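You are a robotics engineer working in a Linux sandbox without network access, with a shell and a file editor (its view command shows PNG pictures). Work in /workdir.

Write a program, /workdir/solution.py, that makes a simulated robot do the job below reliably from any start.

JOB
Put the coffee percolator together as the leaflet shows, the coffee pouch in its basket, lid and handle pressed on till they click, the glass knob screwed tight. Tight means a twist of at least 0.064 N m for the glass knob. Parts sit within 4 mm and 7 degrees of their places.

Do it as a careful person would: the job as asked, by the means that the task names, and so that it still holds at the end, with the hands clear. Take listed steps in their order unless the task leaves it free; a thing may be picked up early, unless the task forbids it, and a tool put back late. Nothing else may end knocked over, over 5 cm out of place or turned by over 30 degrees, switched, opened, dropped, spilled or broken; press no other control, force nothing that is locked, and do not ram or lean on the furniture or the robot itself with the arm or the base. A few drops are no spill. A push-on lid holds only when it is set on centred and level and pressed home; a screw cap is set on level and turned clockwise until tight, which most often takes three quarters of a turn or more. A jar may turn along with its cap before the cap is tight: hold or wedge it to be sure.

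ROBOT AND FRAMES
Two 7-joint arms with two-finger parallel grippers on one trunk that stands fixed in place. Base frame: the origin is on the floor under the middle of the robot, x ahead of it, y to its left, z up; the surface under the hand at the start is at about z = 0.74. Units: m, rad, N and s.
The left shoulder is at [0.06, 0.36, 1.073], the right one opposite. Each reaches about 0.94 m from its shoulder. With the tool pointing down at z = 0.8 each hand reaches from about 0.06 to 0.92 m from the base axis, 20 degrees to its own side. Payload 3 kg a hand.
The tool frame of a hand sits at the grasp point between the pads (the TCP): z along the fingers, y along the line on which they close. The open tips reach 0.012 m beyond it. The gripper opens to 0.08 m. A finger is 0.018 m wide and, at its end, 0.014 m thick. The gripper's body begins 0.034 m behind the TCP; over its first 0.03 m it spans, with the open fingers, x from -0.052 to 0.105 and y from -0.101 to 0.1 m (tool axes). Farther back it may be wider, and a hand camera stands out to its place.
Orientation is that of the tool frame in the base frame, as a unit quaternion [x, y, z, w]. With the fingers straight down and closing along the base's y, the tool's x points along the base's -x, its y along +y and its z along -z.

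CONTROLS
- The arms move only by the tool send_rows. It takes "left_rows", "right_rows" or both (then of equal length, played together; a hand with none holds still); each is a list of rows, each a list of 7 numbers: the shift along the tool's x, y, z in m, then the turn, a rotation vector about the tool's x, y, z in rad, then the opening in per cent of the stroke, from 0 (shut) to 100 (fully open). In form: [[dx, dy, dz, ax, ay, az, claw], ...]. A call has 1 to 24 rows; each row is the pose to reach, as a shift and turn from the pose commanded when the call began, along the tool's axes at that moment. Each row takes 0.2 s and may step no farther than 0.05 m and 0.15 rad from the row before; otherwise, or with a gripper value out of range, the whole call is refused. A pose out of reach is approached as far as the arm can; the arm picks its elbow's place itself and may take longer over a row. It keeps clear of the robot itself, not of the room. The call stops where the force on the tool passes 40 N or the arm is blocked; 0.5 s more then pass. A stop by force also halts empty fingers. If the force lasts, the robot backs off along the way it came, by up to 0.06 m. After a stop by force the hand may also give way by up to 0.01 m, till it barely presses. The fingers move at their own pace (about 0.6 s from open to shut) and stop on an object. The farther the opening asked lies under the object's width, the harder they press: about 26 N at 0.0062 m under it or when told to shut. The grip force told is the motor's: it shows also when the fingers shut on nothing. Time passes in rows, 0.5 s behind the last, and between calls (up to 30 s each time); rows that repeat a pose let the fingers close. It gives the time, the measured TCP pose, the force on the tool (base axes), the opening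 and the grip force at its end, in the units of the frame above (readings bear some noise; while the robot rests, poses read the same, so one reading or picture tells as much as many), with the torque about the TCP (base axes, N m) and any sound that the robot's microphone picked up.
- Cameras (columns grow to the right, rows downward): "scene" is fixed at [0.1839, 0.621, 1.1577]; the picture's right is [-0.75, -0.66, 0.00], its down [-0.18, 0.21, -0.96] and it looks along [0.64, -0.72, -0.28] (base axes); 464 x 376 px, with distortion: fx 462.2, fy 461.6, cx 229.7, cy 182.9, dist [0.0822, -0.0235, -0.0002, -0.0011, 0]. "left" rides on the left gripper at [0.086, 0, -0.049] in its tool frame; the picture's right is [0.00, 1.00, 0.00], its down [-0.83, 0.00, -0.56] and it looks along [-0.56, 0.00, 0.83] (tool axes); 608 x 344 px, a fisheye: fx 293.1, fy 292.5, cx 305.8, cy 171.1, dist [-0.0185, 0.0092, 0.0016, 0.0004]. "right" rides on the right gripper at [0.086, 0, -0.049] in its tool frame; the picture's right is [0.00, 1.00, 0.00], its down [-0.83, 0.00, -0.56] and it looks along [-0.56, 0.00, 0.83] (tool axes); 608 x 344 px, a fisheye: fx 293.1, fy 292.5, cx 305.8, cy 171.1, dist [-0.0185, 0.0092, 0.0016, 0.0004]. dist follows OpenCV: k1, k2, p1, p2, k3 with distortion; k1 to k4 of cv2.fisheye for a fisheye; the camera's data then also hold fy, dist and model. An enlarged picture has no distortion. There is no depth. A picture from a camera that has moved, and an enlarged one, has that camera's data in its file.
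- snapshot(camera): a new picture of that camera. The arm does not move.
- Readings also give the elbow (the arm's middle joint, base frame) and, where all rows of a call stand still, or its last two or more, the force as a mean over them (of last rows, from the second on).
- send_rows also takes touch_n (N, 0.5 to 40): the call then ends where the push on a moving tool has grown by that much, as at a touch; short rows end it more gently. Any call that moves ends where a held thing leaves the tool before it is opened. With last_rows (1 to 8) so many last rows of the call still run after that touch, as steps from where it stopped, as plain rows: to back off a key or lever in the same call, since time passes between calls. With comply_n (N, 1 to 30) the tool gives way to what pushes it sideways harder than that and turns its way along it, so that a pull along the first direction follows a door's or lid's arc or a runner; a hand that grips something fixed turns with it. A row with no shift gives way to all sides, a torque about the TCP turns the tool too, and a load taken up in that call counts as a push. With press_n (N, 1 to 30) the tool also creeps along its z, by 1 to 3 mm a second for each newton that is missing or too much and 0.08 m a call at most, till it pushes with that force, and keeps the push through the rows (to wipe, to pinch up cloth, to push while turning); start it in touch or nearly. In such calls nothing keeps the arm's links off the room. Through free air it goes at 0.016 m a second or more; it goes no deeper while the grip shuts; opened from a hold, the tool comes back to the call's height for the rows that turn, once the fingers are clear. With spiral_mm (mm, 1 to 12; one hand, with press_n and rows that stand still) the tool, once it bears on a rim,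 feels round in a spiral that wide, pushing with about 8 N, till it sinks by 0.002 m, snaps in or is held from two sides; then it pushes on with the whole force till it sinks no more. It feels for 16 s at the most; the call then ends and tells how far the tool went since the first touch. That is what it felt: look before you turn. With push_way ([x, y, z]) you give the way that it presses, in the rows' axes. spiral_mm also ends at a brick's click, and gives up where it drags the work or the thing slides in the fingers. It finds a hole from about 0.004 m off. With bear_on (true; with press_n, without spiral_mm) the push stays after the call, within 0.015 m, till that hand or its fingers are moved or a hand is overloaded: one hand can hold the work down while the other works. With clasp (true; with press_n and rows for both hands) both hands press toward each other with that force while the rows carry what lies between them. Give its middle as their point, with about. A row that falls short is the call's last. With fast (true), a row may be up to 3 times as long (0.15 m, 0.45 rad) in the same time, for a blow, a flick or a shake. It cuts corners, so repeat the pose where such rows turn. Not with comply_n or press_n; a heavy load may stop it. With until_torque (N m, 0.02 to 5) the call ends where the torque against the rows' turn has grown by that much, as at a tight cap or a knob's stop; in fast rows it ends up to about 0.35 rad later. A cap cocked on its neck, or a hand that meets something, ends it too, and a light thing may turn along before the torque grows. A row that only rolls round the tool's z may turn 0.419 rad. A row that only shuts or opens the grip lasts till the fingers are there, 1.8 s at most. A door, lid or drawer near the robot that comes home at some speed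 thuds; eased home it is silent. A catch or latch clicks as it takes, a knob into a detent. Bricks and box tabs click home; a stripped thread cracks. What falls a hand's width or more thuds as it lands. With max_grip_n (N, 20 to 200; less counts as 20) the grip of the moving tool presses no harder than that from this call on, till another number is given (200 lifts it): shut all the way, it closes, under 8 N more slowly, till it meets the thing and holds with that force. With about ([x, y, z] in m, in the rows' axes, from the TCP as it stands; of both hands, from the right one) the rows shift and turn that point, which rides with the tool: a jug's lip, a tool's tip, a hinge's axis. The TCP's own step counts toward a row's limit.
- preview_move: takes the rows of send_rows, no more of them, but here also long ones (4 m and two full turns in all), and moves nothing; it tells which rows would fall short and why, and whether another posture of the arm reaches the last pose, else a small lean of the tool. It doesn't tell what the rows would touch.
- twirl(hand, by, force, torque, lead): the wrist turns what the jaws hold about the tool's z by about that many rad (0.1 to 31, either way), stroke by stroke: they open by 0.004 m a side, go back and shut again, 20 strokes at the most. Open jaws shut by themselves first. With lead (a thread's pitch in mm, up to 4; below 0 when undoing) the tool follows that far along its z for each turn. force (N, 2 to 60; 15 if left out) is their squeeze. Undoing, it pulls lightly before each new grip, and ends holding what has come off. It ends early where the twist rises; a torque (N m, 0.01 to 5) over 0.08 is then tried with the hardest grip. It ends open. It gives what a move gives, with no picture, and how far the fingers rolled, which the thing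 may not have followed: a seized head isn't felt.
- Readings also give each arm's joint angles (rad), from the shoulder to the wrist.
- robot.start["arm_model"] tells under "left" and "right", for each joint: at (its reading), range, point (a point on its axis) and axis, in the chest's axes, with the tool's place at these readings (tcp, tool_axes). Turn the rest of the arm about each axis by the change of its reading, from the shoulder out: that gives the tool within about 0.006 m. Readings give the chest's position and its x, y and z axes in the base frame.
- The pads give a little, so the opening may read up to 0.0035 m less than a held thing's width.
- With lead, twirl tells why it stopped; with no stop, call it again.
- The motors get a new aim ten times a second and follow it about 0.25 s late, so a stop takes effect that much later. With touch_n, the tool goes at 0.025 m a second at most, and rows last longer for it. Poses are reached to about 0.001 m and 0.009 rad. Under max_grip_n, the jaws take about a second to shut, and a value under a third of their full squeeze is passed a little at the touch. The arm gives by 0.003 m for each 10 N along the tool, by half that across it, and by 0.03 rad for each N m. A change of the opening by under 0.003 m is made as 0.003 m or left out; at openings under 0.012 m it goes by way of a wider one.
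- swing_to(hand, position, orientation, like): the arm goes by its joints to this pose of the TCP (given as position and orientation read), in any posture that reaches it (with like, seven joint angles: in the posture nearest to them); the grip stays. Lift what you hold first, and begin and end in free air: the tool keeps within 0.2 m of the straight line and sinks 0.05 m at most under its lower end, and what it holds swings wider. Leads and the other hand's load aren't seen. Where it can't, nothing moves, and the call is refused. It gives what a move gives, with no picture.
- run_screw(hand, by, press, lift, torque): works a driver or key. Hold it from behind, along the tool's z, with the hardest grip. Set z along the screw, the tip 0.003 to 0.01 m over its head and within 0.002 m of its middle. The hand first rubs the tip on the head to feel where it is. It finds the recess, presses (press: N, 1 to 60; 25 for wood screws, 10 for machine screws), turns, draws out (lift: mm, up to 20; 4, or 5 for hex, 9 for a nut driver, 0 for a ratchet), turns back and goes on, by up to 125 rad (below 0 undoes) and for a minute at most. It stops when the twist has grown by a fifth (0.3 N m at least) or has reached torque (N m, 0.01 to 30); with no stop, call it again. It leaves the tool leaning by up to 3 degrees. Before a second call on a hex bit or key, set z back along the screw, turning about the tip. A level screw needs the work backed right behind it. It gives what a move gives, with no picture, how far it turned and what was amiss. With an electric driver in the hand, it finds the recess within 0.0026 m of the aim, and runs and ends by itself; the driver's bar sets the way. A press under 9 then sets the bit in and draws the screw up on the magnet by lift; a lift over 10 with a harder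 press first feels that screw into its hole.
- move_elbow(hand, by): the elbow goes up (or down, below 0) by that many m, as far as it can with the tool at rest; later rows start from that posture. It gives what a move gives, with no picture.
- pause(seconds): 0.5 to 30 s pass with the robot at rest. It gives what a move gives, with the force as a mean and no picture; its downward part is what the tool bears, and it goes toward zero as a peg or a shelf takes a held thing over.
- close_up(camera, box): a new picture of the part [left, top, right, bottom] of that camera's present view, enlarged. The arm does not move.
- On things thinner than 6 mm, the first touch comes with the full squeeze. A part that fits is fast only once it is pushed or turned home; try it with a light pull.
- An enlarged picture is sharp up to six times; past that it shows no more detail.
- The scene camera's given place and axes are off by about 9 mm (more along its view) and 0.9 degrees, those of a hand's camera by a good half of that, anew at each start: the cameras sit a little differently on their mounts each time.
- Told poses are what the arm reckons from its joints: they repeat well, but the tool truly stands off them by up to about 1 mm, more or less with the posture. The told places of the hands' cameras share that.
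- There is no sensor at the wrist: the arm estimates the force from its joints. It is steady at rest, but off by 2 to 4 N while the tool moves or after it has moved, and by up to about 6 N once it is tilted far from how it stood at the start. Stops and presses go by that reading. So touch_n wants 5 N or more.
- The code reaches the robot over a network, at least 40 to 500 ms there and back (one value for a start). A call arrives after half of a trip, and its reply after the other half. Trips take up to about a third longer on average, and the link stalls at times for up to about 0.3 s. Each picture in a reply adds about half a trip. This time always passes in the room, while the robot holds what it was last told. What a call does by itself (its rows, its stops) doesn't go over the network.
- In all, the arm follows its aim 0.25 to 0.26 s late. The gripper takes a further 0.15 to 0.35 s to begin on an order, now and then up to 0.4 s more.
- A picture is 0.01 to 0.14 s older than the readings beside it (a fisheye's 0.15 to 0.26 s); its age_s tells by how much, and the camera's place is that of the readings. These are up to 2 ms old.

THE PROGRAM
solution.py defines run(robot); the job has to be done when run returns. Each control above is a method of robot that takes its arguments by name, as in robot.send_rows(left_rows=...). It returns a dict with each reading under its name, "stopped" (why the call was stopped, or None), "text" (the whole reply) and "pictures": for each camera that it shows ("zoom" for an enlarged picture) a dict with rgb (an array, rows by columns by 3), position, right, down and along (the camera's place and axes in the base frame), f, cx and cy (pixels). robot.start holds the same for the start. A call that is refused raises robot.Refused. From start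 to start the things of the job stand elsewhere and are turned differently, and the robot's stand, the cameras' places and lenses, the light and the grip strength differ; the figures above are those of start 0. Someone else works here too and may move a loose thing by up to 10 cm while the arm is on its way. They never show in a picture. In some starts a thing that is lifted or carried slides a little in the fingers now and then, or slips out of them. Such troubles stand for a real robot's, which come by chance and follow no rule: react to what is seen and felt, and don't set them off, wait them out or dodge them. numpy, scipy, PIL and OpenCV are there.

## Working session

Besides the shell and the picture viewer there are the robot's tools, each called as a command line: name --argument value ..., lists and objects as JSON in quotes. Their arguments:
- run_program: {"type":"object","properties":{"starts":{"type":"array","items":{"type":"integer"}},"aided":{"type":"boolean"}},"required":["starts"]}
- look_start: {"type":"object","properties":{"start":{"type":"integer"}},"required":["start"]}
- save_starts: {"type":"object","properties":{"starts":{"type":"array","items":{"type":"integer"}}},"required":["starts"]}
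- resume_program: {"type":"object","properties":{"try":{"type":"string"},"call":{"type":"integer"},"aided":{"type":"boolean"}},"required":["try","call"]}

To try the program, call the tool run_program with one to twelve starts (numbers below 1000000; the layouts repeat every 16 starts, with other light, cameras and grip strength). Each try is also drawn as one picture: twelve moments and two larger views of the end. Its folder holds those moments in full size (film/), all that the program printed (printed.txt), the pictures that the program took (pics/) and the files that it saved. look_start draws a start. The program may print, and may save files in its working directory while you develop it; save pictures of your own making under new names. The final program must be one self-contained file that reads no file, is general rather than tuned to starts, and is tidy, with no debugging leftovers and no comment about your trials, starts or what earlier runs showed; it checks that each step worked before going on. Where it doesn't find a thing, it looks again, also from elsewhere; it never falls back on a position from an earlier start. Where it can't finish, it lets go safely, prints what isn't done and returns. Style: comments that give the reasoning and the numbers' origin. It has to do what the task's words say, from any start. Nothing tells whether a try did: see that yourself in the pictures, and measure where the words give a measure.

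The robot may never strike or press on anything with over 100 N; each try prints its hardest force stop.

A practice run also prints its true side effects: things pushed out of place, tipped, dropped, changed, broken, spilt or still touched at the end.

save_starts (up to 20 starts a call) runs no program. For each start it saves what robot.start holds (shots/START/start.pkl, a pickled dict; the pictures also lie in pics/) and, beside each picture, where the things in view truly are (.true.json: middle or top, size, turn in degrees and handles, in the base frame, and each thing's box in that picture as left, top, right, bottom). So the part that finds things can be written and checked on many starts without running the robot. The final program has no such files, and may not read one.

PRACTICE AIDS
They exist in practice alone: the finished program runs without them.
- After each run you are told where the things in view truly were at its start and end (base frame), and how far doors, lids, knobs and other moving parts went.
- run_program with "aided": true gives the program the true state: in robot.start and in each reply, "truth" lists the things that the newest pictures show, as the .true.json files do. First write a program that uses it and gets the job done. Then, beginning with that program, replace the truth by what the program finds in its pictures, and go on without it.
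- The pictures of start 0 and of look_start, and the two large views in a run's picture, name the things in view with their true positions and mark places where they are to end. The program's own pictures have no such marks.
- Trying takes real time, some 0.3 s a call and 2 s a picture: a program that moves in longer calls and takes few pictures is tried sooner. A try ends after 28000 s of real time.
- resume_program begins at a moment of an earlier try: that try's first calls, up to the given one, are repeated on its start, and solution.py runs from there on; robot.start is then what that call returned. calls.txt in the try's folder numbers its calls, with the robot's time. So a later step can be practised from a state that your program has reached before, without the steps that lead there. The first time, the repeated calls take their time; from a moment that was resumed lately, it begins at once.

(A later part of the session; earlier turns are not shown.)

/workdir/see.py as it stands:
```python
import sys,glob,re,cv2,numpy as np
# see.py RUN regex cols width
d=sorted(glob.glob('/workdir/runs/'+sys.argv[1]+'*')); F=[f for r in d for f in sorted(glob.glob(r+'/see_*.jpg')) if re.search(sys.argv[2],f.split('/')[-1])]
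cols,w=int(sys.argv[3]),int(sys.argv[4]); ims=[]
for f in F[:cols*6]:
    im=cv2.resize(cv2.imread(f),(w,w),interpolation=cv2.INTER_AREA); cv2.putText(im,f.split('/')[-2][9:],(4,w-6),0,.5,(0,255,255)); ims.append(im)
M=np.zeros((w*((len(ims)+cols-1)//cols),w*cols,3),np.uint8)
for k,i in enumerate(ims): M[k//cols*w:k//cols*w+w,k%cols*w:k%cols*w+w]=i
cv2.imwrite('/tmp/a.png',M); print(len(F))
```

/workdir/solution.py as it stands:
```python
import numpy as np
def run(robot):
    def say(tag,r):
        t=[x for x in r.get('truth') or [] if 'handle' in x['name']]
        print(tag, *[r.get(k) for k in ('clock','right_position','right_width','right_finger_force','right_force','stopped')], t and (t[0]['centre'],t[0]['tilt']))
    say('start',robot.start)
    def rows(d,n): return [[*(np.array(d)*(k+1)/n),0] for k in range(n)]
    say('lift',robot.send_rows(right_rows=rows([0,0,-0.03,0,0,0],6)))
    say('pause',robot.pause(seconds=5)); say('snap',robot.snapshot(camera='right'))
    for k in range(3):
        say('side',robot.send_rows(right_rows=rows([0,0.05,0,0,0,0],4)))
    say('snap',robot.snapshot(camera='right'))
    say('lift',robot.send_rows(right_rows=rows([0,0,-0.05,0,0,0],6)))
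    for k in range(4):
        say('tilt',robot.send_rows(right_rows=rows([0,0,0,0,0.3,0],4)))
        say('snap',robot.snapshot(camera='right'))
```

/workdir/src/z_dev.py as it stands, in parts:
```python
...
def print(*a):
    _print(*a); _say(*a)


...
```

```bash
cd /workdir && for d in runs/021_*; do echo "## $d"; grep -E "TRUE|left the tool" $d/dev.txt | sed -E 's/at \[[^]]*\] moved//; s/see measure_load//' | cut -c1-150; done
```

```text
## runs/021_start0
[101 271s]    stem m0.79  [-0.8  0.5  1.5] lean 0.3 err [-0.1  1.4  1.1] tilt 0 TRUE-vs-grip(tool) [-1.3  0.2 -0.4]
[153 394s]    spring m0.89  [-2.3 -1.3 -0. ] lean 0.0 err [-2.1 -1.5 -0.7] tilt 0 TRUE-vs-grip(tool) [ 0.1 -0.3 -0.7]
[187 466s]    basket m0.86  [-0.8 -0.5  0.7] lean 0.3 err [0.2 1.1 1. ] tilt 0 TRUE-vs-grip(tool) [-1.9  0.1  0.3]
[220 533s]    pouch m0.66  [-3.4 -1.9  0. ] lean 0.0 err [-2.7 -0.1 -0.8] tilt 1 TRUE-vs-grip(tool) [-1.9  0.4 -0.8]
[243 580s]    plate m0.80  [-0.1  1.2  0.7] lean 0.4 err [0.4 0.3 1. ] tilt 0 TRUE-vs-grip(tool) [-1.   0.   0.3]
[266 624s]    lid m0.77  [0.1 1.4 0.6] lean 0.6 err [-0.3  0.4  0.1] tilt 0 TRUE-vs-grip(tool) [-0.5 -1.  -0.5]
[294 682s]    knob m0.89  [-0.7  1.5  0. ] lean 0.0 err [-0.7  1.2  0. ] tilt 0 TRUE-vs-grip(tool) [-0.3 -0.1 -0. ]
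[426 964s]    handle m0.80  [-0.7 -3.  -1.1] lean 1.3 err [-0.5 -1.3 -1.8] tilt 1 TRUE-vs-grip(tool) [ 0.7  0.7 -0.8]
## runs/021_start1
[103 217s]    stem m0.82  [ 0.4 -0.3  1.8] lean 0.7 err [ 2.3 -1.3  2.1] tilt 1 TRUE-vs-grip(tool) [-1.   0.7  0.3]
[129 269s]    spring m0.93  [-2.  -0.7 -0. ] lean 0.0 err [-1.1  0.2 -1.3] tilt 0 TRUE-vs-grip(tool) [-1.3 -0.3 -1.3]
[150 305s]    basket m0.89  [-0.1  1.4  0.9] lean 0.0 err [0.2 1.3 0.8] tilt 0 TRUE-vs-grip(tool) [-0.2 -0.3 -0.1]
[189 368s]    pouch m0.66  [-2.2  0.9  0. ] lean 0.0 err [-2.   0.8 -0.4] tilt 0 TRUE-vs-grip(tool) [-0.  -0.2 -0.4]
[214 413s]    plate m0.75  [ 1.1 -1.4  0.9] lean 0.7 err [ 1.3 -0.5  1.1] tilt 0 TRUE-vs-grip(tool) [0.8 0.6 0.2]
[249 474s]    lid m0.77  [ 1.7 -1.5  0.9] lean 0.6 err [ 1.4 -0.5  1.4] tilt 0 TRUE-vs-grip(tool) [1.2 0.2 0.5]
[274 516s]    knob m0.75  [ 1.1 -0.7  0. ] lean 0.0 err [ 0.8  0.1 -0.2] tilt 0 TRUE-vs-grip(tool) [ 0.8  0.1 -0.2]
[371 697s]    handle m0.78  [ 0.3 -5.5 -0.7] lean 2.2 err [ 0.1 -3.1 -2.2] tilt 0 TRUE-vs-grip(tool) [ 1.4  0.1 -0.7]
## runs/021_start2
[102 212s]    stem m0.82  [ 1.8 -0.8  2.4] lean 0.3 err [1.5 0.7 2. ] tilt 1 TRUE-vs-grip(tool) [-1.   0.8 -0.4]
[146 299s]    spring m0.89  [-0.5 -2.8 -0. ] lean 0.0 err [-0.5 -1.8  0. ] tilt 0 TRUE-vs-grip(tool) [-0.8  0.6 -0. ]
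[168 335s]    basket m0.84  [-0.3  0.2  0.9] lean 0.0 err [0.1 0.3 1. ] tilt 0 TRUE-vs-grip(tool) [-0.3 -0.3  0.1]
[188 370s]    pouch m0.73  [ 0.8 -1.3  0. ] lean 0.0 err [ 0.  -1.5  0.3] tilt 0 TRUE-vs-grip(tool) [0.6 0.5 0.3]
[240 469s]    plate m0.77  [-1.3  0.6  1. ] lean 0.4 err [-0.9  0.5  1.3] tilt 0 TRUE-vs-grip(tool) [-0.2  0.4  0.3]
[267 508s]    lid m0.72  [-1.1  0.2  1.5] lean 0.4 err [-1.4  0.5  0.7] tilt 0 TRUE-vs-grip(tool) [ 0.5 -0.  -0.8]
[288 546s]    knob m0.68  [-0.7 -1.2  0. ] lean 0.0 err [ 0.4 -1.8  0.6] tilt 0 TRUE-vs-grip(tool) [-1.1  0.7  0.6]
[389 727s]    handle m0.81  [-2.4 -4.9 -1.9] lean 1.7 err [-1.7 -2.6 -2.7] tilt 0 TRUE-vs-grip(tool) [ 0.7  0.2 -1. ]
## runs/021_start3
[105 260s]    stem m0.71  [1.6 2.  2.2] lean 0.2 err [1.5 1.4 2.5] tilt 0 TRUE-vs-grip(tool) [ 0.5 -0.5  0.3]
[144 339s]    spring m0.92  [ 0.3 -0.1 -0. ] lean 0.0 err [ 0.1 -1.  -0.5] tilt 0 TRUE-vs-grip(tool) [ 0.8 -0.3 -0.5]
[171 389s]    basket m0.85  [0.7 0.7 1.3] lean 0.1 err [0.8 0.2 0.5] tilt 0 TRUE-vs-grip(tool) [ 0.3 -0.3 -0.8]
[198 442s]    pouch m0.66  [ 1.9 -0.1 -0. ] lean 0.0 err [ 1.6 -1.4  0.1] tilt 0 TRUE-vs-grip(tool) [ 1.2 -0.5  0.1]
[221 492s]    plate m0.85  [ 1.1 -0.5  0.9] lean 0.4 err [ 1.  -1.   0.9] tilt 0 TRUE-vs-grip(tool) [-0.4 -0.4  0. ]
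[247 540s]    lid m0.76  [ 1.3 -1.2  0.4] lean 0.4 err [ 0.9 -1.2  0.2] tilt 0 TRUE-vs-grip(tool) [ 0.2 -0.3 -0.2]
[281 613s]    knob m0.91  [ 0.5 -1.2  0. ] lean 0.0 err [ 0.3 -0.7  0.2] tilt 1 TRUE-vs-grip(tool) [0.5 0.  0.2]
[398 860s]    handle m0.87  [-0.2 -5.1 -0.4] lean 1.6 err [-0.  -3.8 -2.4] tilt 0 TRUE-vs-grip(tool) [ 2.  -0.4 -0.2]
## runs/021_start4
[112 256s]    stem m0.82  [0.3 1.4 1.7] lean 0.2 err [0.6 1.9 1.7] tilt 0 TRUE-vs-grip(tool) [-0.6 -0.3 -0. ]
[138 304s]    spring m0.94  [-1.5 -0.2 -0. ] lean 0.0 err [-0.1  0.2 -1.1] tilt 0 TRUE-vs-grip(tool) [-0.9 -1.  -1.1]
[164 346s]    basket m0.88  [-0.1  0.5  0.1] lean 0.1 err [0.1 1.3 0. ] tilt 0 TRUE-vs-grip(tool) [-0.9  0.2 -0.1]
[194 404s]    pouch m0.57  [ 1.2  1.9 -0. ] lean 0.0 err [ 1.1  3.1 -0. ] tilt 0 TRUE-vs-grip(tool) [1.  0.7 0. ]
[245 505s]    plate m0.83  [ 0.3 -0.5  0.8] lean 0.4 err [ 1.  -0.2  0.8] tilt 0 TRUE-vs-grip(tool) [-0.1  0.7 -0. ]
[273 553s]    lid m0.74  [ 0.9 -0.5  0.6] lean 0.6 err [0.6 0.2 1.2] tilt 0 TRUE-vs-grip(tool) [0.9 0.3 0.6]
[303 609s]    knob m0.86  [0.2 0.2 0. ] lean 0.0 err [0.5 0.6 0.4] tilt 0 TRUE-vs-grip(tool) [0.1 0.5 0.4]
[392 785s]   send r {} [ 0.5941 -0.39    0.7989] F [1.1, -1.2, 0.4] w 0.0 stopped in row 15 (right hand): the held thing left the tool
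[418 845s]   send r {} [ 0.5995 -0.3303  0.7937] F [2.0, -3.1, -0.1] w 0.0 stopped in row 11 (right hand): the held thing left the tool
[444 905s]   send r {} [ 0.6051 -0.337   0.7786] F [0.4, -3.4, 2.9] w 0.0 stopped in row 5 (right hand): the held thing left the tool;
[476 982s]   send r {} [ 0.6003 -0.2989  0.7888] F [1.0, -2.0, 0.3] w 0.0 stopped in row 8 (right hand): the held thing left the tool;
[508 1058s]   send r {} [ 0.5975 -0.2453  0.7969] F [2.3, -2.9, -1.0] w 0.0 stopped in row 10 (right hand): the held thing left the tool
[534 1122s]   send r {} [ 0.5905 -0.1424  0.8165] F [2.3, -0.7, -2.5] w 0.0 stopped in row 20 (right hand): the held thing left the tool
## runs/021_start5
[101 212s]    stem m0.78  [0.9 2.5 2.4] lean 0.2 err [1.7 3.  2. ] tilt 0 TRUE-vs-grip(tool) [-1.  -0.1 -0.4]
[142 296s]    spring m0.94  [-0.9 -1.  -0. ] lean 0.0 err [-0.5 -1.3 -0.9] tilt 0 TRUE-vs-grip(tool) [-0.5  0.1 -0.9]
[171 342s]    basket m0.86  [2.1 1.1 0.5] lean 0.2 err [1.  1.6 0.7] tilt 0 TRUE-vs-grip(tool) [0.1 1.3 0.2]
[198 385s]    pouch m0.65  [0.5 1.  0. ] lean 0.0 err [0.6 0.8 0.6] tilt 0 TRUE-vs-grip(tool) [ 0.1 -0.2  0.6]
[225 428s]    plate m0.89  [ 0.  -0.7  0.7] lean 0.6 err [ 0.7 -1.4  0.4] tilt 0 TRUE-vs-grip(tool) [-0.9  0.2 -0.3]
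[248 464s]    lid m0.76  [ 0.3 -0.9  0.7] lean 0.4 err [ 0.4 -1.1  0.5] tilt 0 TRUE-vs-grip(tool) [-0.2  0.  -0.2]
[276 510s]    knob m0.82  [-0.5 -0.2  0. ] lean 0.0 err [-0.1 -0.  -0.3] tilt 1 TRUE-vs-grip(tool) [-0.1  0.4 -0.3]
[403 736s]    handle m0.90  [-0.6 -4.7 -0.8] lean 1.4 err [ 0.1 -3.4 -2.5] tilt 0 TRUE-vs-grip(tool) [ 1.6  0.1 -0.5]
```

```bash
cd /workdir; grep -c . runs/020_*/printed.txt; cat dev/x_slip.py | head -70
```

```text
runs/020_start100/printed.txt:0
runs/020_start101/printed.txt:0
runs/020_start102/printed.txt:0
runs/020_start103/printed.txt:0
runs/020_start104/printed.txt:0
runs/020_start105/printed.txt:0
runs/020_start106/printed.txt:0
runs/020_start107/printed.txt:0
runs/020_start108/printed.txt:0
runs/020_start109/printed.txt:0
runs/020_start110/printed.txt:0
runs/020_start111/printed.txt:0

np.set_printoptions(precision=4, suppress=True, linewidth=170)
def run(robot):
    job = Job(robot); T = {}
    out = open('dev.txt', 'w')
    def say(*a): print(*a, file=out, flush=True)
    def take(r):
        for t in r.get('truth') or []: T[t['name']] = t
    def true(part): return [t for n, t in T.items() if n.endswith(part.name) and 'burner' not in n][0]
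    def tplace(part):
        t = true(part); c = np.array(t['centre']); a = np.radians(t['yaw'])
        if part is HANDLE: return Place(c + heading(a) * .0455, -heading(a))
        if part is POT: job.table.yaw = a; return Place(at_height(c + .002 * heading(a), TABLE), UP)
        return Place(at_height(c, TABLE), UP)
    take(robot.start)
    for p in (POT, *STEPS):
        try: job.table.places[p] = tplace(p)
        except IndexError: say('unseen', p.name)
    for part in STEPS:
        if part not in job.table.places: continue
        try:
            for k in range(2):
                g = job.table.grasp(part)
                if not g: raise Mishap('no grasp')
                arm = g.arm; job.go(arm, arm.within_reach(g.pose.moved(HOVER * UP), .005)); arm.set_jaws(g.opening)
                job.descend(arm, g.pose.position[2])
                take(robot.snapshot(camera=arm.name)); p = tplace(part)
                d = gap(middle(part, p), middle(part, job.table.places[part]))
                if d < .004: break
                say(part.name, 'MOVED', round(d, 3)); job.table.places[part] = p; arm.rise(.08)
            arm.grip(part, p, job.table.skin(part)); start = arm.pose
            def rep(tag):
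                take(robot.snapshot(camera=arm.name)); t = true(part)
                say(part.name, tag, 'tilt_hand %.0f' % np.degrees(arm.pose.tilt), np.round((arm.pose.inward(np.array(t['centre'])) - middle(part, arm.hold)) / MM, 1), 'tilt', t['tilt'], 'w', arm.width)
            up = arm.within_reach(start.moved(.17 * UP), .004)
            stage = 'lift'; arm.follow([up], 0.01); 
            stage = 'carry'; arm.follow([up.moved(np.array([-.1, 0, 0])), up.moved(np.array([-.1, .08 * arm.side, 0])), up], 0.02)
            stage = 'rest'; arm.read(robot.pause(seconds=8)); rep('held')
            stage = 'down'; arm.follow([start.moved(.015 * UP)], 0.02); arm.feel(start.position[2]); rep('down'); arm.release(); arm.rise(.06)
        except Mishap as e:
            say(part.name, 'MISHAP', e, stage, 'hand moved', np.round(arm.pose.position - start.position, 3))
            robot.pause(seconds=2); take(robot.snapshot(camera='scene')); take(robot.snapshot(camera=arm.name)); t = true(part)
            say('   now', np.round(np.array(t['centre']) - middle(part, p), 3), 'tilt', t['tilt'], t['foot_top_z'])
            arm.part = None; arm.set_jaws(.04)
    for a in job.arms: job.park(a)
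```

```bash
cd /workdir && grep -A1 -E "MISHAP" runs/020_*/dev.txt | grep -v '^--' | cut -c1-170; echo; grep -E "handle held" runs/020_*/dev.txt | cut -c1-150; grep -hE "left the tool|FIT" runs/019_*/printed.txt | grep -B1 "left the" | cut -c1-140
```

```text
runs/020_start101/dev.txt:basket MISHAP the basket is not in the fingers lift hand moved [ 0.001 -0.     0.134]
runs/020_start101/dev.txt-   now [0.004 0.02  0.   ] tilt 0 [0.74, 0.78]
runs/020_start102/dev.txt:plate MISHAP the plate is not in the fingers lift hand moved [0.    0.    0.035]
runs/020_start102/dev.txt-   now [0.    0.001 0.   ] tilt 0 [0.74, 0.756]
runs/020_start106/dev.txt:stem MISHAP the stem is not in the fingers carry hand moved [ 0.    -0.     0.169]
runs/020_start106/dev.txt-   now [ 0.043 -0.091 -0.056] tilt 99 [0.708, 0.802]
runs/020_start107/dev.txt:stem MISHAP the stem is not in the fingers lift hand moved [-0.001  0.     0.065]
runs/020_start107/dev.txt-   now [-0.001 -0.001  0.   ] tilt 0 [0.74, 0.882]
runs/020_start108/dev.txt:stem MISHAP the stem is not in the fingers down hand moved [0.    0.    0.075]
runs/020_start108/dev.txt-   now [0. 0. 0.] tilt 0 [0.74, 0.882]
runs/020_start108/dev.txt:basket MISHAP the basket is not in the fingers carry hand moved [-0.027  0.022  0.17 ]
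runs/020_start108/dev.txt-   now [-0.049  0.039  0.   ] tilt 0 [0.74, 0.78]
runs/020_start109/dev.txt:plate MISHAP the plate is not in the fingers carry hand moved [-0.    -0.001  0.17 ]
runs/020_start109/dev.txt-   now [-0.016 -0.016  0.   ] tilt 0 [0.74, 0.756]
runs/020_start110/dev.txt:spring MISHAP the spring is not in the fingers carry hand moved [-0.1    0.049  0.169]
runs/020_start110/dev.txt-   now [-0.099  0.029  0.001] tilt 0 [0.74, 0.758]
runs/020_start111/dev.txt:plate MISHAP no grasp down hand moved [ 0.176 -0.551  0.079]
runs/020_start111/dev.txt-   now [0. 0. 0.] tilt 0 [0.74, 0.756]
runs/020_start111/dev.txt:handle MISHAP no grasp down hand moved [0.001 0.    0.06 ]
runs/020_start111/dev.txt-   now [ 0.118  0.088 -0.032] tilt 89 [0.739, 0.766]

runs/020_start100/dev.txt:handle held tilt_hand 0 [-0.2 -1.1  0.1] tilt 89 w 0.0244
runs/020_start101/dev.txt:handle held tilt_hand 0 [-2.4 -5.7  0.5] tilt 89 w 0.0246
runs/020_start102/dev.txt:handle held tilt_hand 18 [ 3.4  4.1 -0.5] tilt 89 w 0.0246
runs/020_start103/dev.txt:handle held tilt_hand 0 [ 0.2  5.2 -0.4] tilt 90 w 0.0243
runs/020_start104/dev.txt:handle held tilt_hand 0 [-0.3  1.3 -0.1] tilt 89 w 0.0246
runs/020_start105/dev.txt:handle held tilt_hand 0 [0.6 0.2 0.4] tilt 89 w 0.0245
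runs/020_start106/dev.txt:handle held tilt_hand -0 [ 0.  -0.1 -0.1] tilt 89 w 0.0244
runs/020_start107/dev.txt:handle held tilt_hand 0 [-0.4  0.1  0.4] tilt 89 w 0.0245
runs/020_start108/dev.txt:handle held tilt_hand -0 [-0.7  0.1 -0. ] tilt 89 w 0.0245
runs/020_start109/dev.txt:handle held tilt_hand 0 [ 1.  -0.8  0.6] tilt 89 w 0.0241
runs/020_start110/dev.txt:handle held tilt_hand 10 [ 0.4 -0.3 -0.4] tilt 89 w 0.0245
[179 389s] === FIT basket
[187 406s]   send l {} [0.7438 0.1254 0.9134] F [-1.1, 0.2, -1.1] w 0.0 heard: thud stopped in row 6 (left hand): the held thing left the to
--
[78 166s] === FIT stem
[87 188s]   send r {} [ 0.766  -0.0429  0.9817] F [-1.3, -0.7, -0.7] w 0.0 stopped in row 6 (right hand): the held thing left the tool;
```

```bash
cd /workdir && cat > dev/x_h.py <<'E'
import numpy as np
def run(robot):
    def say(tag,r):
        t=[x for x in robot.snapshot(camera='right').get('truth') or [] if 'handle' in x['name']]
        print(tag, *[r.get(k) for k in ('clock','right_width','right_finger_force')], (r.get('stopped') or '')[:20], t and (np.round((np.array(t[0]['centre'])-r['right_position'])*1e3,1),t[0]['tilt'],t[0]['yaw']))
        return r['right_width']>0.01
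    say('start',robot.start)
    def rows(d,n): return [[*(np.array(d)*(k+1)/n),0] for k in range(n)]
    say('lift',robot.send_rows(right_rows=rows([0,0,-0.03,0,0,0],6)))
    for k in range(30):
        if not say('side',robot.send_rows(right_rows=rows([0,0.01,0,0,0,0],1))): break
E
cp dev/x_h.py solution.py
```

```text
(no output)
```

resume_program --try "021_start4" --call 391 --aided true

```text
start 4: the program ran to its end; ended at 827 s after 63 calls; force stops 0; side effects: perc handle is still touched; picture: runs/024_start4/film.png
truly, at the start (base frame, m): percolator pot middle [0.781, -0.215, 0.809], turned -10.0 degrees; pump stem middle [0.863, 0.062, 0.811], turned -56.0 degrees; basket spring middle [0.59, -0.131, 0.749], turned -64.0 degrees; coffee basket middle [0.747, 0.126, 0.76], turned 137.0 degrees; coffee pouch middle [0.663, -0.021, 0.753], turned -105.0 degrees; spreader plate middle [0.595, -0.246, 0.748], turned 136.0 degrees; percolator lid middle [0.742, -0.4, 0.756], turned -24.0 degrees; glass knob middle [0.746, -0.534, 0.756], turned -154.0 degrees; wooden handle middle [0.616, -0.552, 0.753], turned -5.0 degrees
truly, at the end (base frame, m): percolator pot middle [0.621, 0.1, 0.809], turned -91.0 degrees; percolator lid middle [0.621, 0.098, 0.887], turned 28.0 degrees; glass knob middle [0.621, 0.098, 0.913], turned 93.0 degrees; wooden handle middle [0.643, -0.252, 0.783], turned -48.0 degrees; burner grate middle [0.735, 0.628, 0.965], turned 0.0 degrees; burner cap middle [0.734, 0.628, 0.954], turned 0.0 degrees; leaflet middle [1.046, -0.234, 0.873], turned -94.0 degrees
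truly, parts that move: red gift box left inner wall turns from 90 (shut) to 0 (open) degrees: -0 at the start, -0 to -0 on the way, -0 at the end; red gift box left wall top turns from 90 (shut) to 0 (open) degrees: -0 at the start, -0 to -0 on the way, -0 at the end; red gift box left outer wall turns from 90 (shut) to 0 (open) degrees: -0 at the start, -0 to -0 on the way, -0 at the end; red gift box left back ear turns from 90 (shut) to 0 (open) degrees: 0 at the start, 0 to 0 on the way, 0 at the end; red gift box left lid wing turns from 90 (shut) to 0 (open) degrees: 0 at the start, 0 to 0 on the way, 0 at the end
start 781.2 0.0244 35.0  (array([18. , -1.5, -0.5]), 89, -45.0)
lift 783.6 0.0244 34.5  (array([17.9, -1.8, -0.5]), 89, -45.0)
side 785.1 0.0244 34.3  (array([18.8, -1.7, -1. ]), 89, -45.0)
side 786.5 0.0244 34.5  (array([18.1, -1.8, -0.4]), 89, -46.0)
side 788.0 0.0244 34.8  (array([18.6, -1.3, -0.2]), 89, -45.0)
side 789.5 0.0244 34.5  (array([18.7, -1.6, -0.8]), 89, -45.0)
side 790.9 0.0244 35.1  (array([18.6, -1.8, -0.7]), 89, -46.0)
side 792.3 0.0244 34.3  (array([17.8, -1.3, -0.7]), 89, -46.0)
side 793.7 0.0244 35.0  (array([18.5, -2.2, -0.3]), 89, -46.0)
side 795.1 0.0244 35.0  (array([17.8, -1.5, -0.6]), 89, -46.0)
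side 796.6 0.0244 34.8  (array([18.8, -1.6, -0.5]), 89, -46.0)
side 798.0 0.0244 35.4  (array([18.3, -1.4, -0.3]), 89, -46.0)
side 799.4 0.0244 34.4  (array([18.7, -2.3, -0.6]), 89, -46.0)
side 800.9 0.0244 35.0  (array([17.7, -1.6, -0.4]), 89, -46.0)
side 802.3 0.0244 34.4  (array([17.8, -1.6, -0.6]), 89, -46.0)
side 803.7 0.0244 34.5  (array([18.1, -1.1, -1.4]), 89, -46.0)
side 805.1 0.0244 34.9  (array([18.7, -2.2, -0.6]), 89, -47.0)
side 806.6 0.0244 34.3  (array([18.3, -1.5, -0.3]), 89, -47.0)
side 808.0 0.0244 34.9  (array([17.8, -2. , -0.6]), 89, -47.0)
side 809.4 0.0244 34.8  (array([18.7, -1.3, -0.7]), 89, -47.0)
side 810.8 0.0244 35.0  (array([18.4, -1.8, -0.4]), 89, -47.0)
side 812.2 0.0244 34.4  (array([18.7, -1.4, -0.6]), 89, -47.0)
side 813.6 0.0244 34.7  (array([18. , -1.3, -0.6]), 89, -47.0)
side 815.0 0.0244 34.3  (array([17.9, -1.1, -1.5]), 89, -47.0)
side 816.4 0.0244 34.9  (array([18.5, -1.8, -0.4]), 89, -47.0)
side 817.8 0.0244 34.7  (array([17.7, -1.7, -0.4]), 89, -48.0)
side 819.2 0.0244 35.0  (array([17.8, -2.2, -0.3]), 89, -48.0)
side 820.7 0.0244 34.7  (array([18.5, -1.8, -1. ]), 89, -48.0)
side 822.1 0.0244 34.5  (array([18.3, -2.1, -0.4]), 89, -48.0)
side 823.5 0.0244 34.6  (array([18.5, -1.3, -0.6]), 89, -48.0)
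side 824.9 0.0244 35.0  (array([18. , -1.3, -0.6]), 89, -48.0)
side 826.4 0.0244 34.5  (array([17.9, -1.1, -0.6]), 89, -48.0)
```

```bash
cd /workdir && cat > dev/x_h.py <<'E'
import numpy as np
from scipy.spatial.transform import Rotation as Ro
def run(robot):
    S={'r':robot.start}
    def send(ps,R,claw,**k):
        r=S['r']; p=np.array(r['right_position']); A=Ro.from_quat(r['right_orientation'])
        S['r']=robot.send_rows(right_rows=[[*A.inv().apply(q-p),*((A.inv()*R).as_rotvec()*min(1,(i+1)/len(ps))),claw] for i,q in enumerate(ps)],**k); return S['r']
    def go(q,R,claw,step=.02):
        p=np.array(S['r']['right_position']); A=Ro.from_quat(S['r']['right_orientation'])
        n=int(max(np.linalg.norm(q-p)/step,(A.inv()*R).magnitude()/.1))+1
        return send([p+(q-p)*(k+1)/n for k in range(n)],R,claw)
    def true(): return [x for x in robot.snapshot(camera='right')['truth'] if 'handle' in x['name']][0]
    R=Ro.from_quat(robot.start['right_orientation']); ax=-R.as_matrix()[:,0]
    for trial in range(10):
        off=(0.0,0.0195)[trial%2]
        p=np.array(S['r']['right_position']); go(p,R,100); go(np.array([p[0],p[1],.83]),R,100); robot.pause(seconds=1)
        c=np.array(true()['centre']); g=c-off*ax; g[2]=.7535
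        go(g+[0,0,.04],R,100); go(g,R,100,.005); go(g,R,0)
        w=S['r']['right_width']; go(g+[0,0,.03],R,0,.01); dist=0
        for k in range(8):
            a=np.array(S['r']['right_position'])
            r=go(np.array([.62,(-.3,-.5)[k%2],.785]),R,0); dist+=np.linalg.norm(np.array(r['right_position'])-a)
            if r['right_width']<.01: break
        t=true()
        print('off',off,'w',w,'held' if r['right_width']>.01 else 'LOST','after %.2f'%dist,np.round((np.array(t['centre'])-r['right_position'])*1e3,1),t['tilt'])
        if r['right_width']>.01: go(np.array([*r['right_position'][:2],.7545]),R,0,.005)
E
cp dev/x_h.py solution.py
```

```text
(no output)
```

resume_program --try "021_start4" --call 391 --aided true

```text
start 4: the program ran to its end; ended at 1106 s after 161 calls; force stops 0; side effects: perc handle is still touched; picture: runs/025_start4/film.png
truly, at the start (base frame, m): percolator pot middle [0.781, -0.215, 0.809], turned -10.0 degrees; pump stem middle [0.863, 0.062, 0.811], turned -56.0 degrees; basket spring middle [0.59, -0.131, 0.749], turned -64.0 degrees; coffee basket middle [0.747, 0.126, 0.76], turned 137.0 degrees; coffee pouch middle [0.663, -0.021, 0.753], turned -105.0 degrees; spreader plate middle [0.595, -0.246, 0.748], turned 136.0 degrees; percolator lid middle [0.742, -0.4, 0.756], turned -24.0 degrees; glass knob middle [0.746, -0.534, 0.756], turned -154.0 degrees; wooden handle middle [0.616, -0.552, 0.753], turned -5.0 degrees
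truly, at the end (base frame, m): percolator pot middle [0.621, 0.1, 0.809], turned -91.0 degrees; percolator lid middle [0.621, 0.098, 0.887], turned 28.0 degrees; glass knob middle [0.621, 0.098, 0.913], turned 93.0 degrees; wooden handle middle [0.64, -0.501, 0.754], turned -96.0 degrees; cider spice tin middle [0.85, -0.72, 0.749], turned -90.0 degrees; red gift box left inner wall middle [0.68, -0.849, 0.741], turned to -0.0 degrees (shut 90.0, open 0.0); burner grate middle [0.735, 0.628, 0.965], turned 0.0 degrees; burner cap middle [0.734, 0.628, 0.954], turned 0.0 degrees; red gift box left back ear middle [0.757, -0.915, 0.741], turned to 0.0 degrees (shut 90.0, open 0.0)
truly, parts that move: red gift box left inner wall turns from 90 (shut) to 0 (open) degrees: -0 at the start, -0 to -0 on the way, -0 at the end; red gift box left wall top turns from 90 (shut) to 0 (open) degrees: -0 at the start, -0 to -0 on the way, -0 at the end; red gift box left outer wall turns from 90 (shut) to 0 (open) degrees: -0 at the start, -0 to -0 on the way, -0 at the end; red gift box left back ear turns from 90 (shut) to 0 (open) degrees: 0 at the start, 0 to 0 on the way, 0 at the end; red gift box left lid wing turns from 90 (shut) to 0 (open) degrees: 0 at the start, 0 to 0 on the way, 0 at the end; red gift box left front ear turns from 90 (shut) to 0 (open) degrees: -0 at the start, -0 to -0 on the way, -0 at the end
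off 0.0 w 0.024 held after 1.65 [-0.5 -0.6 -1.6] 87
off 0.0195 w 0.0246 LOST after 0.75 [ 21.9  33.3 -32.5] 88
off 0.0 w 0.0238 LOST after 0.52 [  8.   37.6 -32. ] 88
off 0.0195 w 0.0244 held after 1.43 [19.7 -1.8 -0.6] 88
off 0.0 w 0.024 LOST after 0.15 [  0.6 -31.4 -32.9] 88
off 0.0195 w 0.0248 held after 1.48 [19.6 -2.6 -0.8] 88
off 0.0 w 0.024 held after 1.60 [ 0.  -0.2 -0.7] 88
off 0.0195 w 0.0244 held after 1.59 [20.  -2.4 -0.4] 88
off 0.0 w 0.024 held after 1.60 [-0.2  0.1 -0.2] 88
off 0.0195 w 0.0244 held after 1.59 [20.6 -1.8 -1.2] 88
```

```bash
cd /workdir && for s in 0 1 2 5; do echo "## $s"; sed -n '/=== FIT handle/,$p' runs/021_start$s/dev.txt | grep -vE "see find handle|settled|FINAL|max_grip" | cut -c1-190; done; python3 see.py 021 'find_pin|measure_load_handle' 6 250
```

```text
## 0
[388 871s] === FIT handle
[391 886s]   send r {'touch_n': 8} [ 0.8466 -0.0876  0.8711] F [-1.4, 0.0, 1.9] w 0.056 
[392 888s]   send r {'touch_n': 8} [ 0.8454 -0.0888  0.8356] F [-4.5, 0.6, 1.3] w 0.056 
[396 895s]   send r {'touch_n': 8} [ 0.8481 -0.0873  0.7647] F [-1.2, -0.8, 0.3] w 0.056 
[397 898s] picked handle right* tilt34 roll-11 yaw60 cost13.1 hold [-52.9   0.3  51.9]
[400 907s]   send r {'touch_n': 8} [ 0.781  -0.1293  0.7642] F [-2.5, 1.9, 0.8] w 0.0241 
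[402 910s] set down at [ 0.78   -0.1295  0.8133]
[408 923s]   send r {'touch_n': 8} [ 0.7852 -0.1216  0.7542] F [0.0, 1.3, -2.2] w 0.042 
[409 925s] picked handle right tilt0 roll0 yaw64 cost1.1 hold [-65.   -0.7   2.2]
[416 949s]   see find_pot lid m0.81 at [0.6474 0.0078 0.8716] moved [0.1 0.3 0.6] lean 0.0 err [-0.6  0.8  0.6] tilt 0
[418 955s]   send l {'touch_n': 8} [0.6581 0.0445 0.8983] F [-1.7, 1.5, 6.8] w 0.0 
[419 958s]   send l {'press_n': 12, 'bear_on': True} [0.6584 0.0444 0.8982] F [-3.8, 3.0, 12.0] w 0.0 
[425 964s]   see find_pin pin m0.82 at [ 0.627  -0.0773  0.7729] moved [ 0.5 -1.7  0.9] lean 0.0 
[426 964s]   see measure_load handle m0.80 at [ 0.5538 -0.1945  0.8157] moved [-0.7 -3.  -1.1] lean 1.3 err [-0.5 -1.3 -1.8] tilt 1 TRUE-vs-grip(tool) [ 0.7  0.7 -0.8]
[430 975s]   send r {'touch_n': 8} [ 0.6268 -0.0762  0.8512] F [-5.6, 3.0, 3.4] w 0.0248 
[430 975s] lowered: left 12.2 (entry 30.0 end 12.0) xy off [-0.38  0.32] hold [-66.1  -0.6  -0.9] [1.    0.009 0.   ]
[431 977s]   send r {'touch_n': 8} [ 0.6274 -0.0764  0.8387] F [-5.6, 3.1, 2.7] w 0.0248 
[432 982s]   send r {'touch_n': 26} [ 0.6282 -0.0746  0.8279] F [-9.8, 0.9, 26.8] w 0.0248 heard: snap 
[442 1010s]   see find_pot lid m0.75 at [0.6476 0.0073 0.8709] moved [ 0.2 -0.5 -0.1] lean 0.0 err [-0.4  0.3 -0.1] tilt 0
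[443 1010s]   see is_seated handle m0.73 at [ 0.6266 -0.0769  0.7719] moved [-1.  -0.6  0. ] lean 0.0 err [-0.4  0.1  0.4] tilt 0
[443 1010s] seated handle True {'centre': [0.627, -0.077, 0.817], 'tilt': 0, 'foot_top_z': [0.772, 0.863]}
[447 1022s] The percolator is put together.
[447 1022s] END real 738s cpu 78s
## 1
[347 647s] === FIT handle
[353 660s]   send r {'touch_n': 8} [ 0.6158 -0.241   0.7536] F [0.7, 1.0, 1.1] w 0.0421 
[354 661s] picked handle right tilt0 roll0 yaw80 cost0.4 hold [-64.2   0.2   2.2]
[361 685s]   see find_pot lid m0.83 at [ 0.6672 -0.0582  0.8715] moved [-1.   1.3  0.5] lean 0.0 err [0.2 0.8 0.5] tilt 0
[363 690s]   send l {'touch_n': 8} [ 0.6891 -0.0271  0.8986] F [-2.9, 1.4, 6.4] w 0.0 
[364 692s]   send l {'press_n': 12, 'bear_on': True} [ 0.6894 -0.0272  0.8985] F [-4.9, 2.9, 11.8] w 0.0 
[370 697s]   see find_pin pin m0.85 at [ 0.626  -0.1368  0.7715] moved [ 1.9 -4.1 -0.5] lean 0.0 
[371 697s]   see measure_load handle m0.78 at [ 0.5521 -0.2538  0.8164] moved [ 0.3 -5.5 -0.7] lean 2.2 err [ 0.1 -3.1 -2.2] tilt 0 TRUE-vs-grip(tool) [ 1.4  0.1 -0.7]
[377 708s]   send r {'touch_n': 8} [ 0.6251 -0.135   0.849 ] F [-1.5, -1.3, 0.6] w 0.0245 
[377 708s] lowered: left 12.4 (entry 30.0 end 12.0) xy off [-0.44 -0.15] hold [-65.    1.9  -3. ] [ 1.    -0.013  0.018]
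[378 709s]   send r {'touch_n': 8} [ 0.6254 -0.1348  0.8367] F [-1.3, -2.3, -0.6] w 0.0245 
[379 713s]   send r {'touch_n': 26} [ 0.6257 -0.1349  0.8346] F [-4.5, -4.1, 3.6] w 0.0245 heard: snap stopped in row 14 (right hand): the force on the tool change
[388 738s]   see find_pot lid m0.72 at [ 0.6686 -0.0595  0.8718] moved [ 1.4 -1.3  0.8] lean 0.0 err [1.6 0.5 0.8] tilt 0
[389 738s]   see is_seated handle m0.73 at [ 0.6264 -0.135   0.7728] moved [-2.3  0.6 -0. ] lean 0.0 err [ 0.4 -0.   1.3] tilt 0
[389 738s] seated handle True {'centre': [0.626, -0.135, 0.817], 'tilt': 0, 'foot_top_z': [0.772, 0.863]}
[392 747s] The percolator is put together.
[392 747s] END real 545s cpu 42s
## 2
[365 678s] === FIT handle
[372 693s]   send r {'touch_n': 8} [ 0.5983 -0.3807  0.7539] F [-0.6, 0.9, 0.1] w 0.042 
[373 695s] picked handle right tilt0 roll0 yaw-22 cost0.1 hold [-65.4  -0.2   2.7]
[379 714s]   see find_pot lid m0.77 at [ 0.6272 -0.0575  0.8714] moved [ 1.5 -1.1  0.4] lean 0.0 err [ 0.2 -0.5  0.4] tilt 0
[381 719s]   send l {'touch_n': 8} [ 0.622  -0.0193  0.8987] F [0.4, 1.9, 0.6] w 0.0 stopped in row 13 (left hand): the force on the tool changed
[382 721s]   send l {'press_n': 12, 'bear_on': True} [ 0.6222 -0.0194  0.8984] F [-3.9, 5.2, 11.5] w 0.0 
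[388 727s]   see find_pin pin m0.83 at [ 0.6348 -0.1447  0.771 ] moved [-1.4 -1.7 -1. ] lean 0.0 
[389 727s]   see measure_load handle m0.81 at [ 0.5618 -0.2628  0.8149] moved [-2.4 -4.9 -1.9] lean 1.7 err [-1.7 -2.6 -2.7] tilt 0 TRUE-vs-grip(tool) [ 0.7  0.2 -1. ]
[394 736s]   send r {'touch_n': 8} [ 0.6366 -0.1429  0.8504] F [0.6, -1.1, -2.6] w 0.0246 
[394 736s] lowered: left 12.0 (entry 30.0 end 12.0) xy off [0.1  0.15] hold [-67.4  -1.2  -2.6] [1.    0.005 0.009]
[395 737s]   send r {'touch_n': 8} [ 0.6364 -0.1431  0.8386] F [0.2, -0.6, -2.6] w 0.0246 
[396 742s]   send r {'touch_n': 26} [ 0.6369 -0.1434  0.8253] F [-4.1, -4.0, 15.5] w 0.0244 heard: snap 
[406 769s]   see find_pot lid m0.74 at [ 0.6269 -0.0571  0.8713] moved [-0.4  0.3  0.3] lean 0.0 err [-1.1  0.9  0.3] tilt 0
[407 769s]   see is_seated handle m0.71 at [ 0.6369 -0.1434  0.7723] moved [ 2.6 -0.5  0. ] lean 0.0 err [-1.1 -0.4  0.8] tilt 0
[407 769s] seated handle True {'centre': [0.638, -0.143, 0.817], 'tilt': 0, 'foot_top_z': [0.772, 0.863]}
[410 777s] The percolator is put together.
[410 777s] END real 579s cpu 47s
## 5
[379 689s] === FIT handle
[386 706s]   send r {'touch_n': 8} [ 0.623  -0.2046  0.7537] F [0.4, -1.4, 0.5] w 0.0422 
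[387 707s] picked handle right tilt0 roll0 yaw-49 cost0.3 hold [-65.3  -1.    1.9]
[393 723s]   see find_pot lid m0.73 at [0.6259 0.0168 0.8716] moved [0.3 2.  0.6] lean 0.0 err [0.9 1.8 0.6] tilt 0
[395 728s]   send l {'touch_n': 8} [0.6264 0.0553 0.8976] F [-1.1, 2.7, 1.8] w 0.0 stopped in row 13 (left hand): the force on the tool changed
[396 731s]   send l {'press_n': 12, 'bear_on': True} [0.6266 0.0552 0.8975] F [-4.6, 5.6, 12.0] w 0.0 
[402 736s]   see find_pin pin m0.81 at [ 0.6341 -0.0727  0.7718] moved [-0.8 -3.9 -0.2] lean 0.0 
[403 736s]   see measure_load handle m0.90 at [ 0.5626 -0.1886  0.8161] moved [-0.6 -4.7 -0.8] lean 1.4 err [ 0.1 -3.4 -2.5] tilt 0 TRUE-vs-grip(tool) [ 1.6  0.1 -0.5]
[412 748s]   send r {'touch_n': 8} [ 0.6335 -0.0701  0.8505] F [-0.3, 0.9, -0.6] w 0.0248 
[412 748s] lowered: left 12.5 (entry 30.0 end 12.0) xy off [-0.16  0.19] hold [-66.2  -0.3  -2.8] [1.    0.011 0.008]
[413 750s]   send r {'touch_n': 8} [ 0.6338 -0.0698  0.838 ] F [-1.0, 0.2, -0.5] w 0.0248 
[414 755s]   send r {'touch_n': 26} [ 0.6353 -0.0686  0.827 ] F [0.4, -0.3, 19.7] w 0.0248 heard: snap 
[424 781s]   see find_pot lid m0.72 at [0.6264 0.0142 0.8717] moved [ 0.5 -2.6  0.7] lean 0.0 err [ 0.4 -0.8  0.7] tilt 0
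[425 781s]   see is_seated handle m0.78 at [ 0.6352 -0.0717  0.7727] moved [ 0.9 -0.2 -0. ] lean 0.0 err [ 1.2 -1.7  1.2] tilt 0
[425 781s] seated handle True {'centre': [0.634, -0.07, 0.817], 'tilt': 0, 'foot_top_z': [0.772, 0.863]}
[429 790s] The percolator is put together.
[429 790s] END real 606s cpu 42s
11
```

View /tmp/a.png

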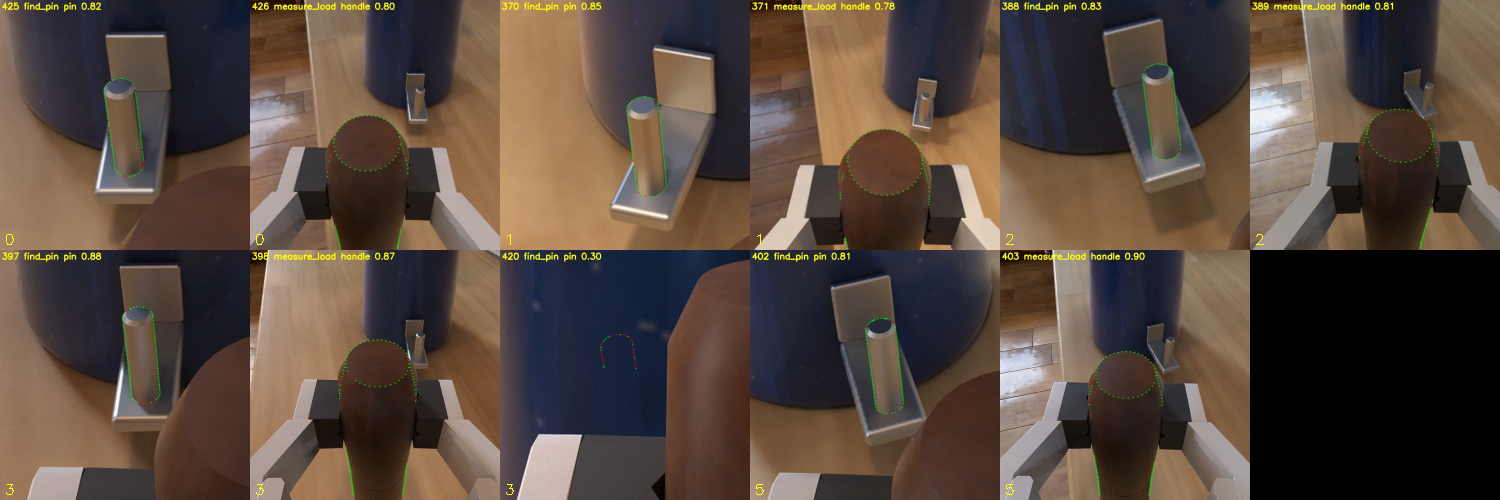

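```bash
cd /workdir && cat dev/vt.py
```

```text
import sys,pickle,glob,time,re
import numpy as np,cv2
np.set_printoptions(precision=4,suppress=True,linewidth=170)
def load(*names):
    src=''.join(open('/workdir/src/'+n).read() for n in names); exec(compile(src,'src','exec'),globals())
import os
load(*sorted(f for f in os.listdir('/workdir/src') if re.match(r'[a-y]_.*\.py$',f)))
def draw(view,items,size=608,tag=''):
    k=size/view.picture['rgb'].shape[1]
    im=cv2.resize(view.picture['rgb'],None,fx=k,fy=k,interpolation=cv2.INTER_CUBIC if k>1 else cv2.INTER_AREA)
    for shape,place,*scr in items:
        P,W=visible_edges(view,shape,place,7*view.pixel_size(place.foot)/k,scr[0] if scr else ())
        if not len(P): continue
        f,n,s=view.nearest_edges(P,W,1.8)
        for u,ss in zip(view.pixels(P),s):
            cv2.circle(im,tuple(np.round(((u+.5)*k-.5)*16).astype(int).tolist()),10,(0,255,0) if ss>.25 else (255,0,0),-1,cv2.LINE_AA,4)
    cv2.putText(im,tag,(4,16),0,0.5,(255,255,0)); return im
def show(ims,cols,out='/tmp/a.png'):
    h=max(i.shape[0] for i in ims); w=max(i.shape[1] for i in ims)
    M=np.zeros((h*((len(ims)+cols-1)//cols),w*cols,3),np.uint8)
    for k,i in enumerate(ims): M[k//cols*h:k//cols*h+i.shape[0],k%cols*w:k%cols*w+i.shape[1]]=i
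    cv2.imwrite(out,M[...,::-1])
def truth(e,k):
    return [t for t in e['r']['truth'] if t['name'].endswith(k) and 'burner' not in t['name']][0]
def log(run): return pickle.load(open(glob.glob('/workdir/runs/'+run)[0]+'/log.pkl','rb'))
class FakeRobot:
    start=pickle.load(open('/workdir/shots/0/start.pkl','rb'))
def mkview(e,mount=np.zeros(6)):
    a=Arm(FakeRobot,e['cam']); a.read(e['r']); return View(e['pic'],mount,hand_screen(a.pose,a.width))
def layout(s):
    import json
    T={}
    for f in glob.glob(f'/workdir/shots/{s%16}/pics/*.true.json'):
        for t in json.load(open(f))['things']: T[t['name']]=t
    return T
def tplace(part,T):
    t=[t for n,t in T.items() if n.endswith(part.name) and 'burner' not in n][0]; c=np.array(t['centre']); a=np.radians(t['yaw'])
    if part is HANDLE: return Place(c+heading(a)*.0455,-heading(a))
    if part is POT: return Place(at_height(c+.002*heading(a),TABLE),UP,a)
    return Place(at_height(c,TABLE),UP)
import json
def entries(pat):
    for d in sorted(glob.glob('/workdir/runs/'+pat)):
        if not os.path.exists(d+'/log.pkl'): continue
        for e in pickle.load(open(d+'/log.pkl','rb')): e['dir']=d; yield e
def eview(e):
    k=sum(1 for l in open(e['dir']+'/calls.txt') if 'close_up' in l and int(l.split()[0])<=e['call'])
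    f=sorted(glob.glob(e['dir']+'/pics/*_zoom.png'),key=lambda f:int(f.split('/')[-1].split('_')[0]))[k-1][:-4]; j=json.load(open(f+'.json'))
    pic={k:np.array(j[k]) for k in('position','right','down','along','f','cx','cy')}; pic['rgb']=cv2.imread(f+'.png')[...,::-1].copy()
    p,a,w,m,_,_=e['arms'][e['arm']]; return View(pic,m,hand_screen(Pose(p,*a),w))
def epose(e):
    p,a,*_=e['arms'][e['arm']]; return Pose(p,*a)
PARTS={p.name:p for p in (POT,*STEPS)}
def wides(d):
    """all survey views of a run folder: (call, View)"""
    d=glob.glob('/workdir/runs/'+d)[0]; txt=open(d+('/dev.txt' if os.path.exists(d+'/dev.txt') else '/printed.txt')).read(); M={}
    for m in re.finditer(r'\[(\d+) \d+s\] calibrated (\w+) \[([^\]]*)\]',txt): M[m.group(2)]=(int(m.group(1)),np.array(m.group(3).split(),float)/1e3)
    calls=[int(l.split()[0]) for l in open(d+'/calls.txt') if 'close_up' in l]
    F=sorted(glob.glob(d+'/pics/*_zoom.png'),key=lambda f:int(f.split('/')[-1].split('_')[0])); out=[]
    for c,f in zip(calls,F):
        j=json.load(open(f[:-4]+'.json'))
        if j['position'][2]<1.10 or abs(j['right'][1])<.99 or j['f']>600: continue
        pic={k:np.array(j[k]) for k in('position','right','down','along','f','cx','cy')}; pic['rgb']=cv2.imread(f)[...,::-1].copy()
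        R=np.array([pic[k] for k in('right','down','along')]).T@CAMERA_AXES; y,r,p=Rotation.from_matrix(R).as_euler('ZXY')
        pose=Pose(pic['position']-R@CAMERA,y,wrap(np.pi-p),r); h='left' if pic['position'][1]>-.06 else 'right'
        out.append((c,View(pic,M[h][1] if h in M and c>M[h][0] else np.zeros(6),hand_screen(pose,.03))))
    return out
def dsurvey(tb): return ' | '.join('%s %.2f (%.3f,%.3f)%s'%(p.name,q.match,*middle(p,q)[:2],' lies %.0f %.0f'%(np.degrees(bearing(q.axis)),np.degrees(np.arcsin(q.axis[2]))) if q.lies() else '') for p,q in tb.places.items())
```

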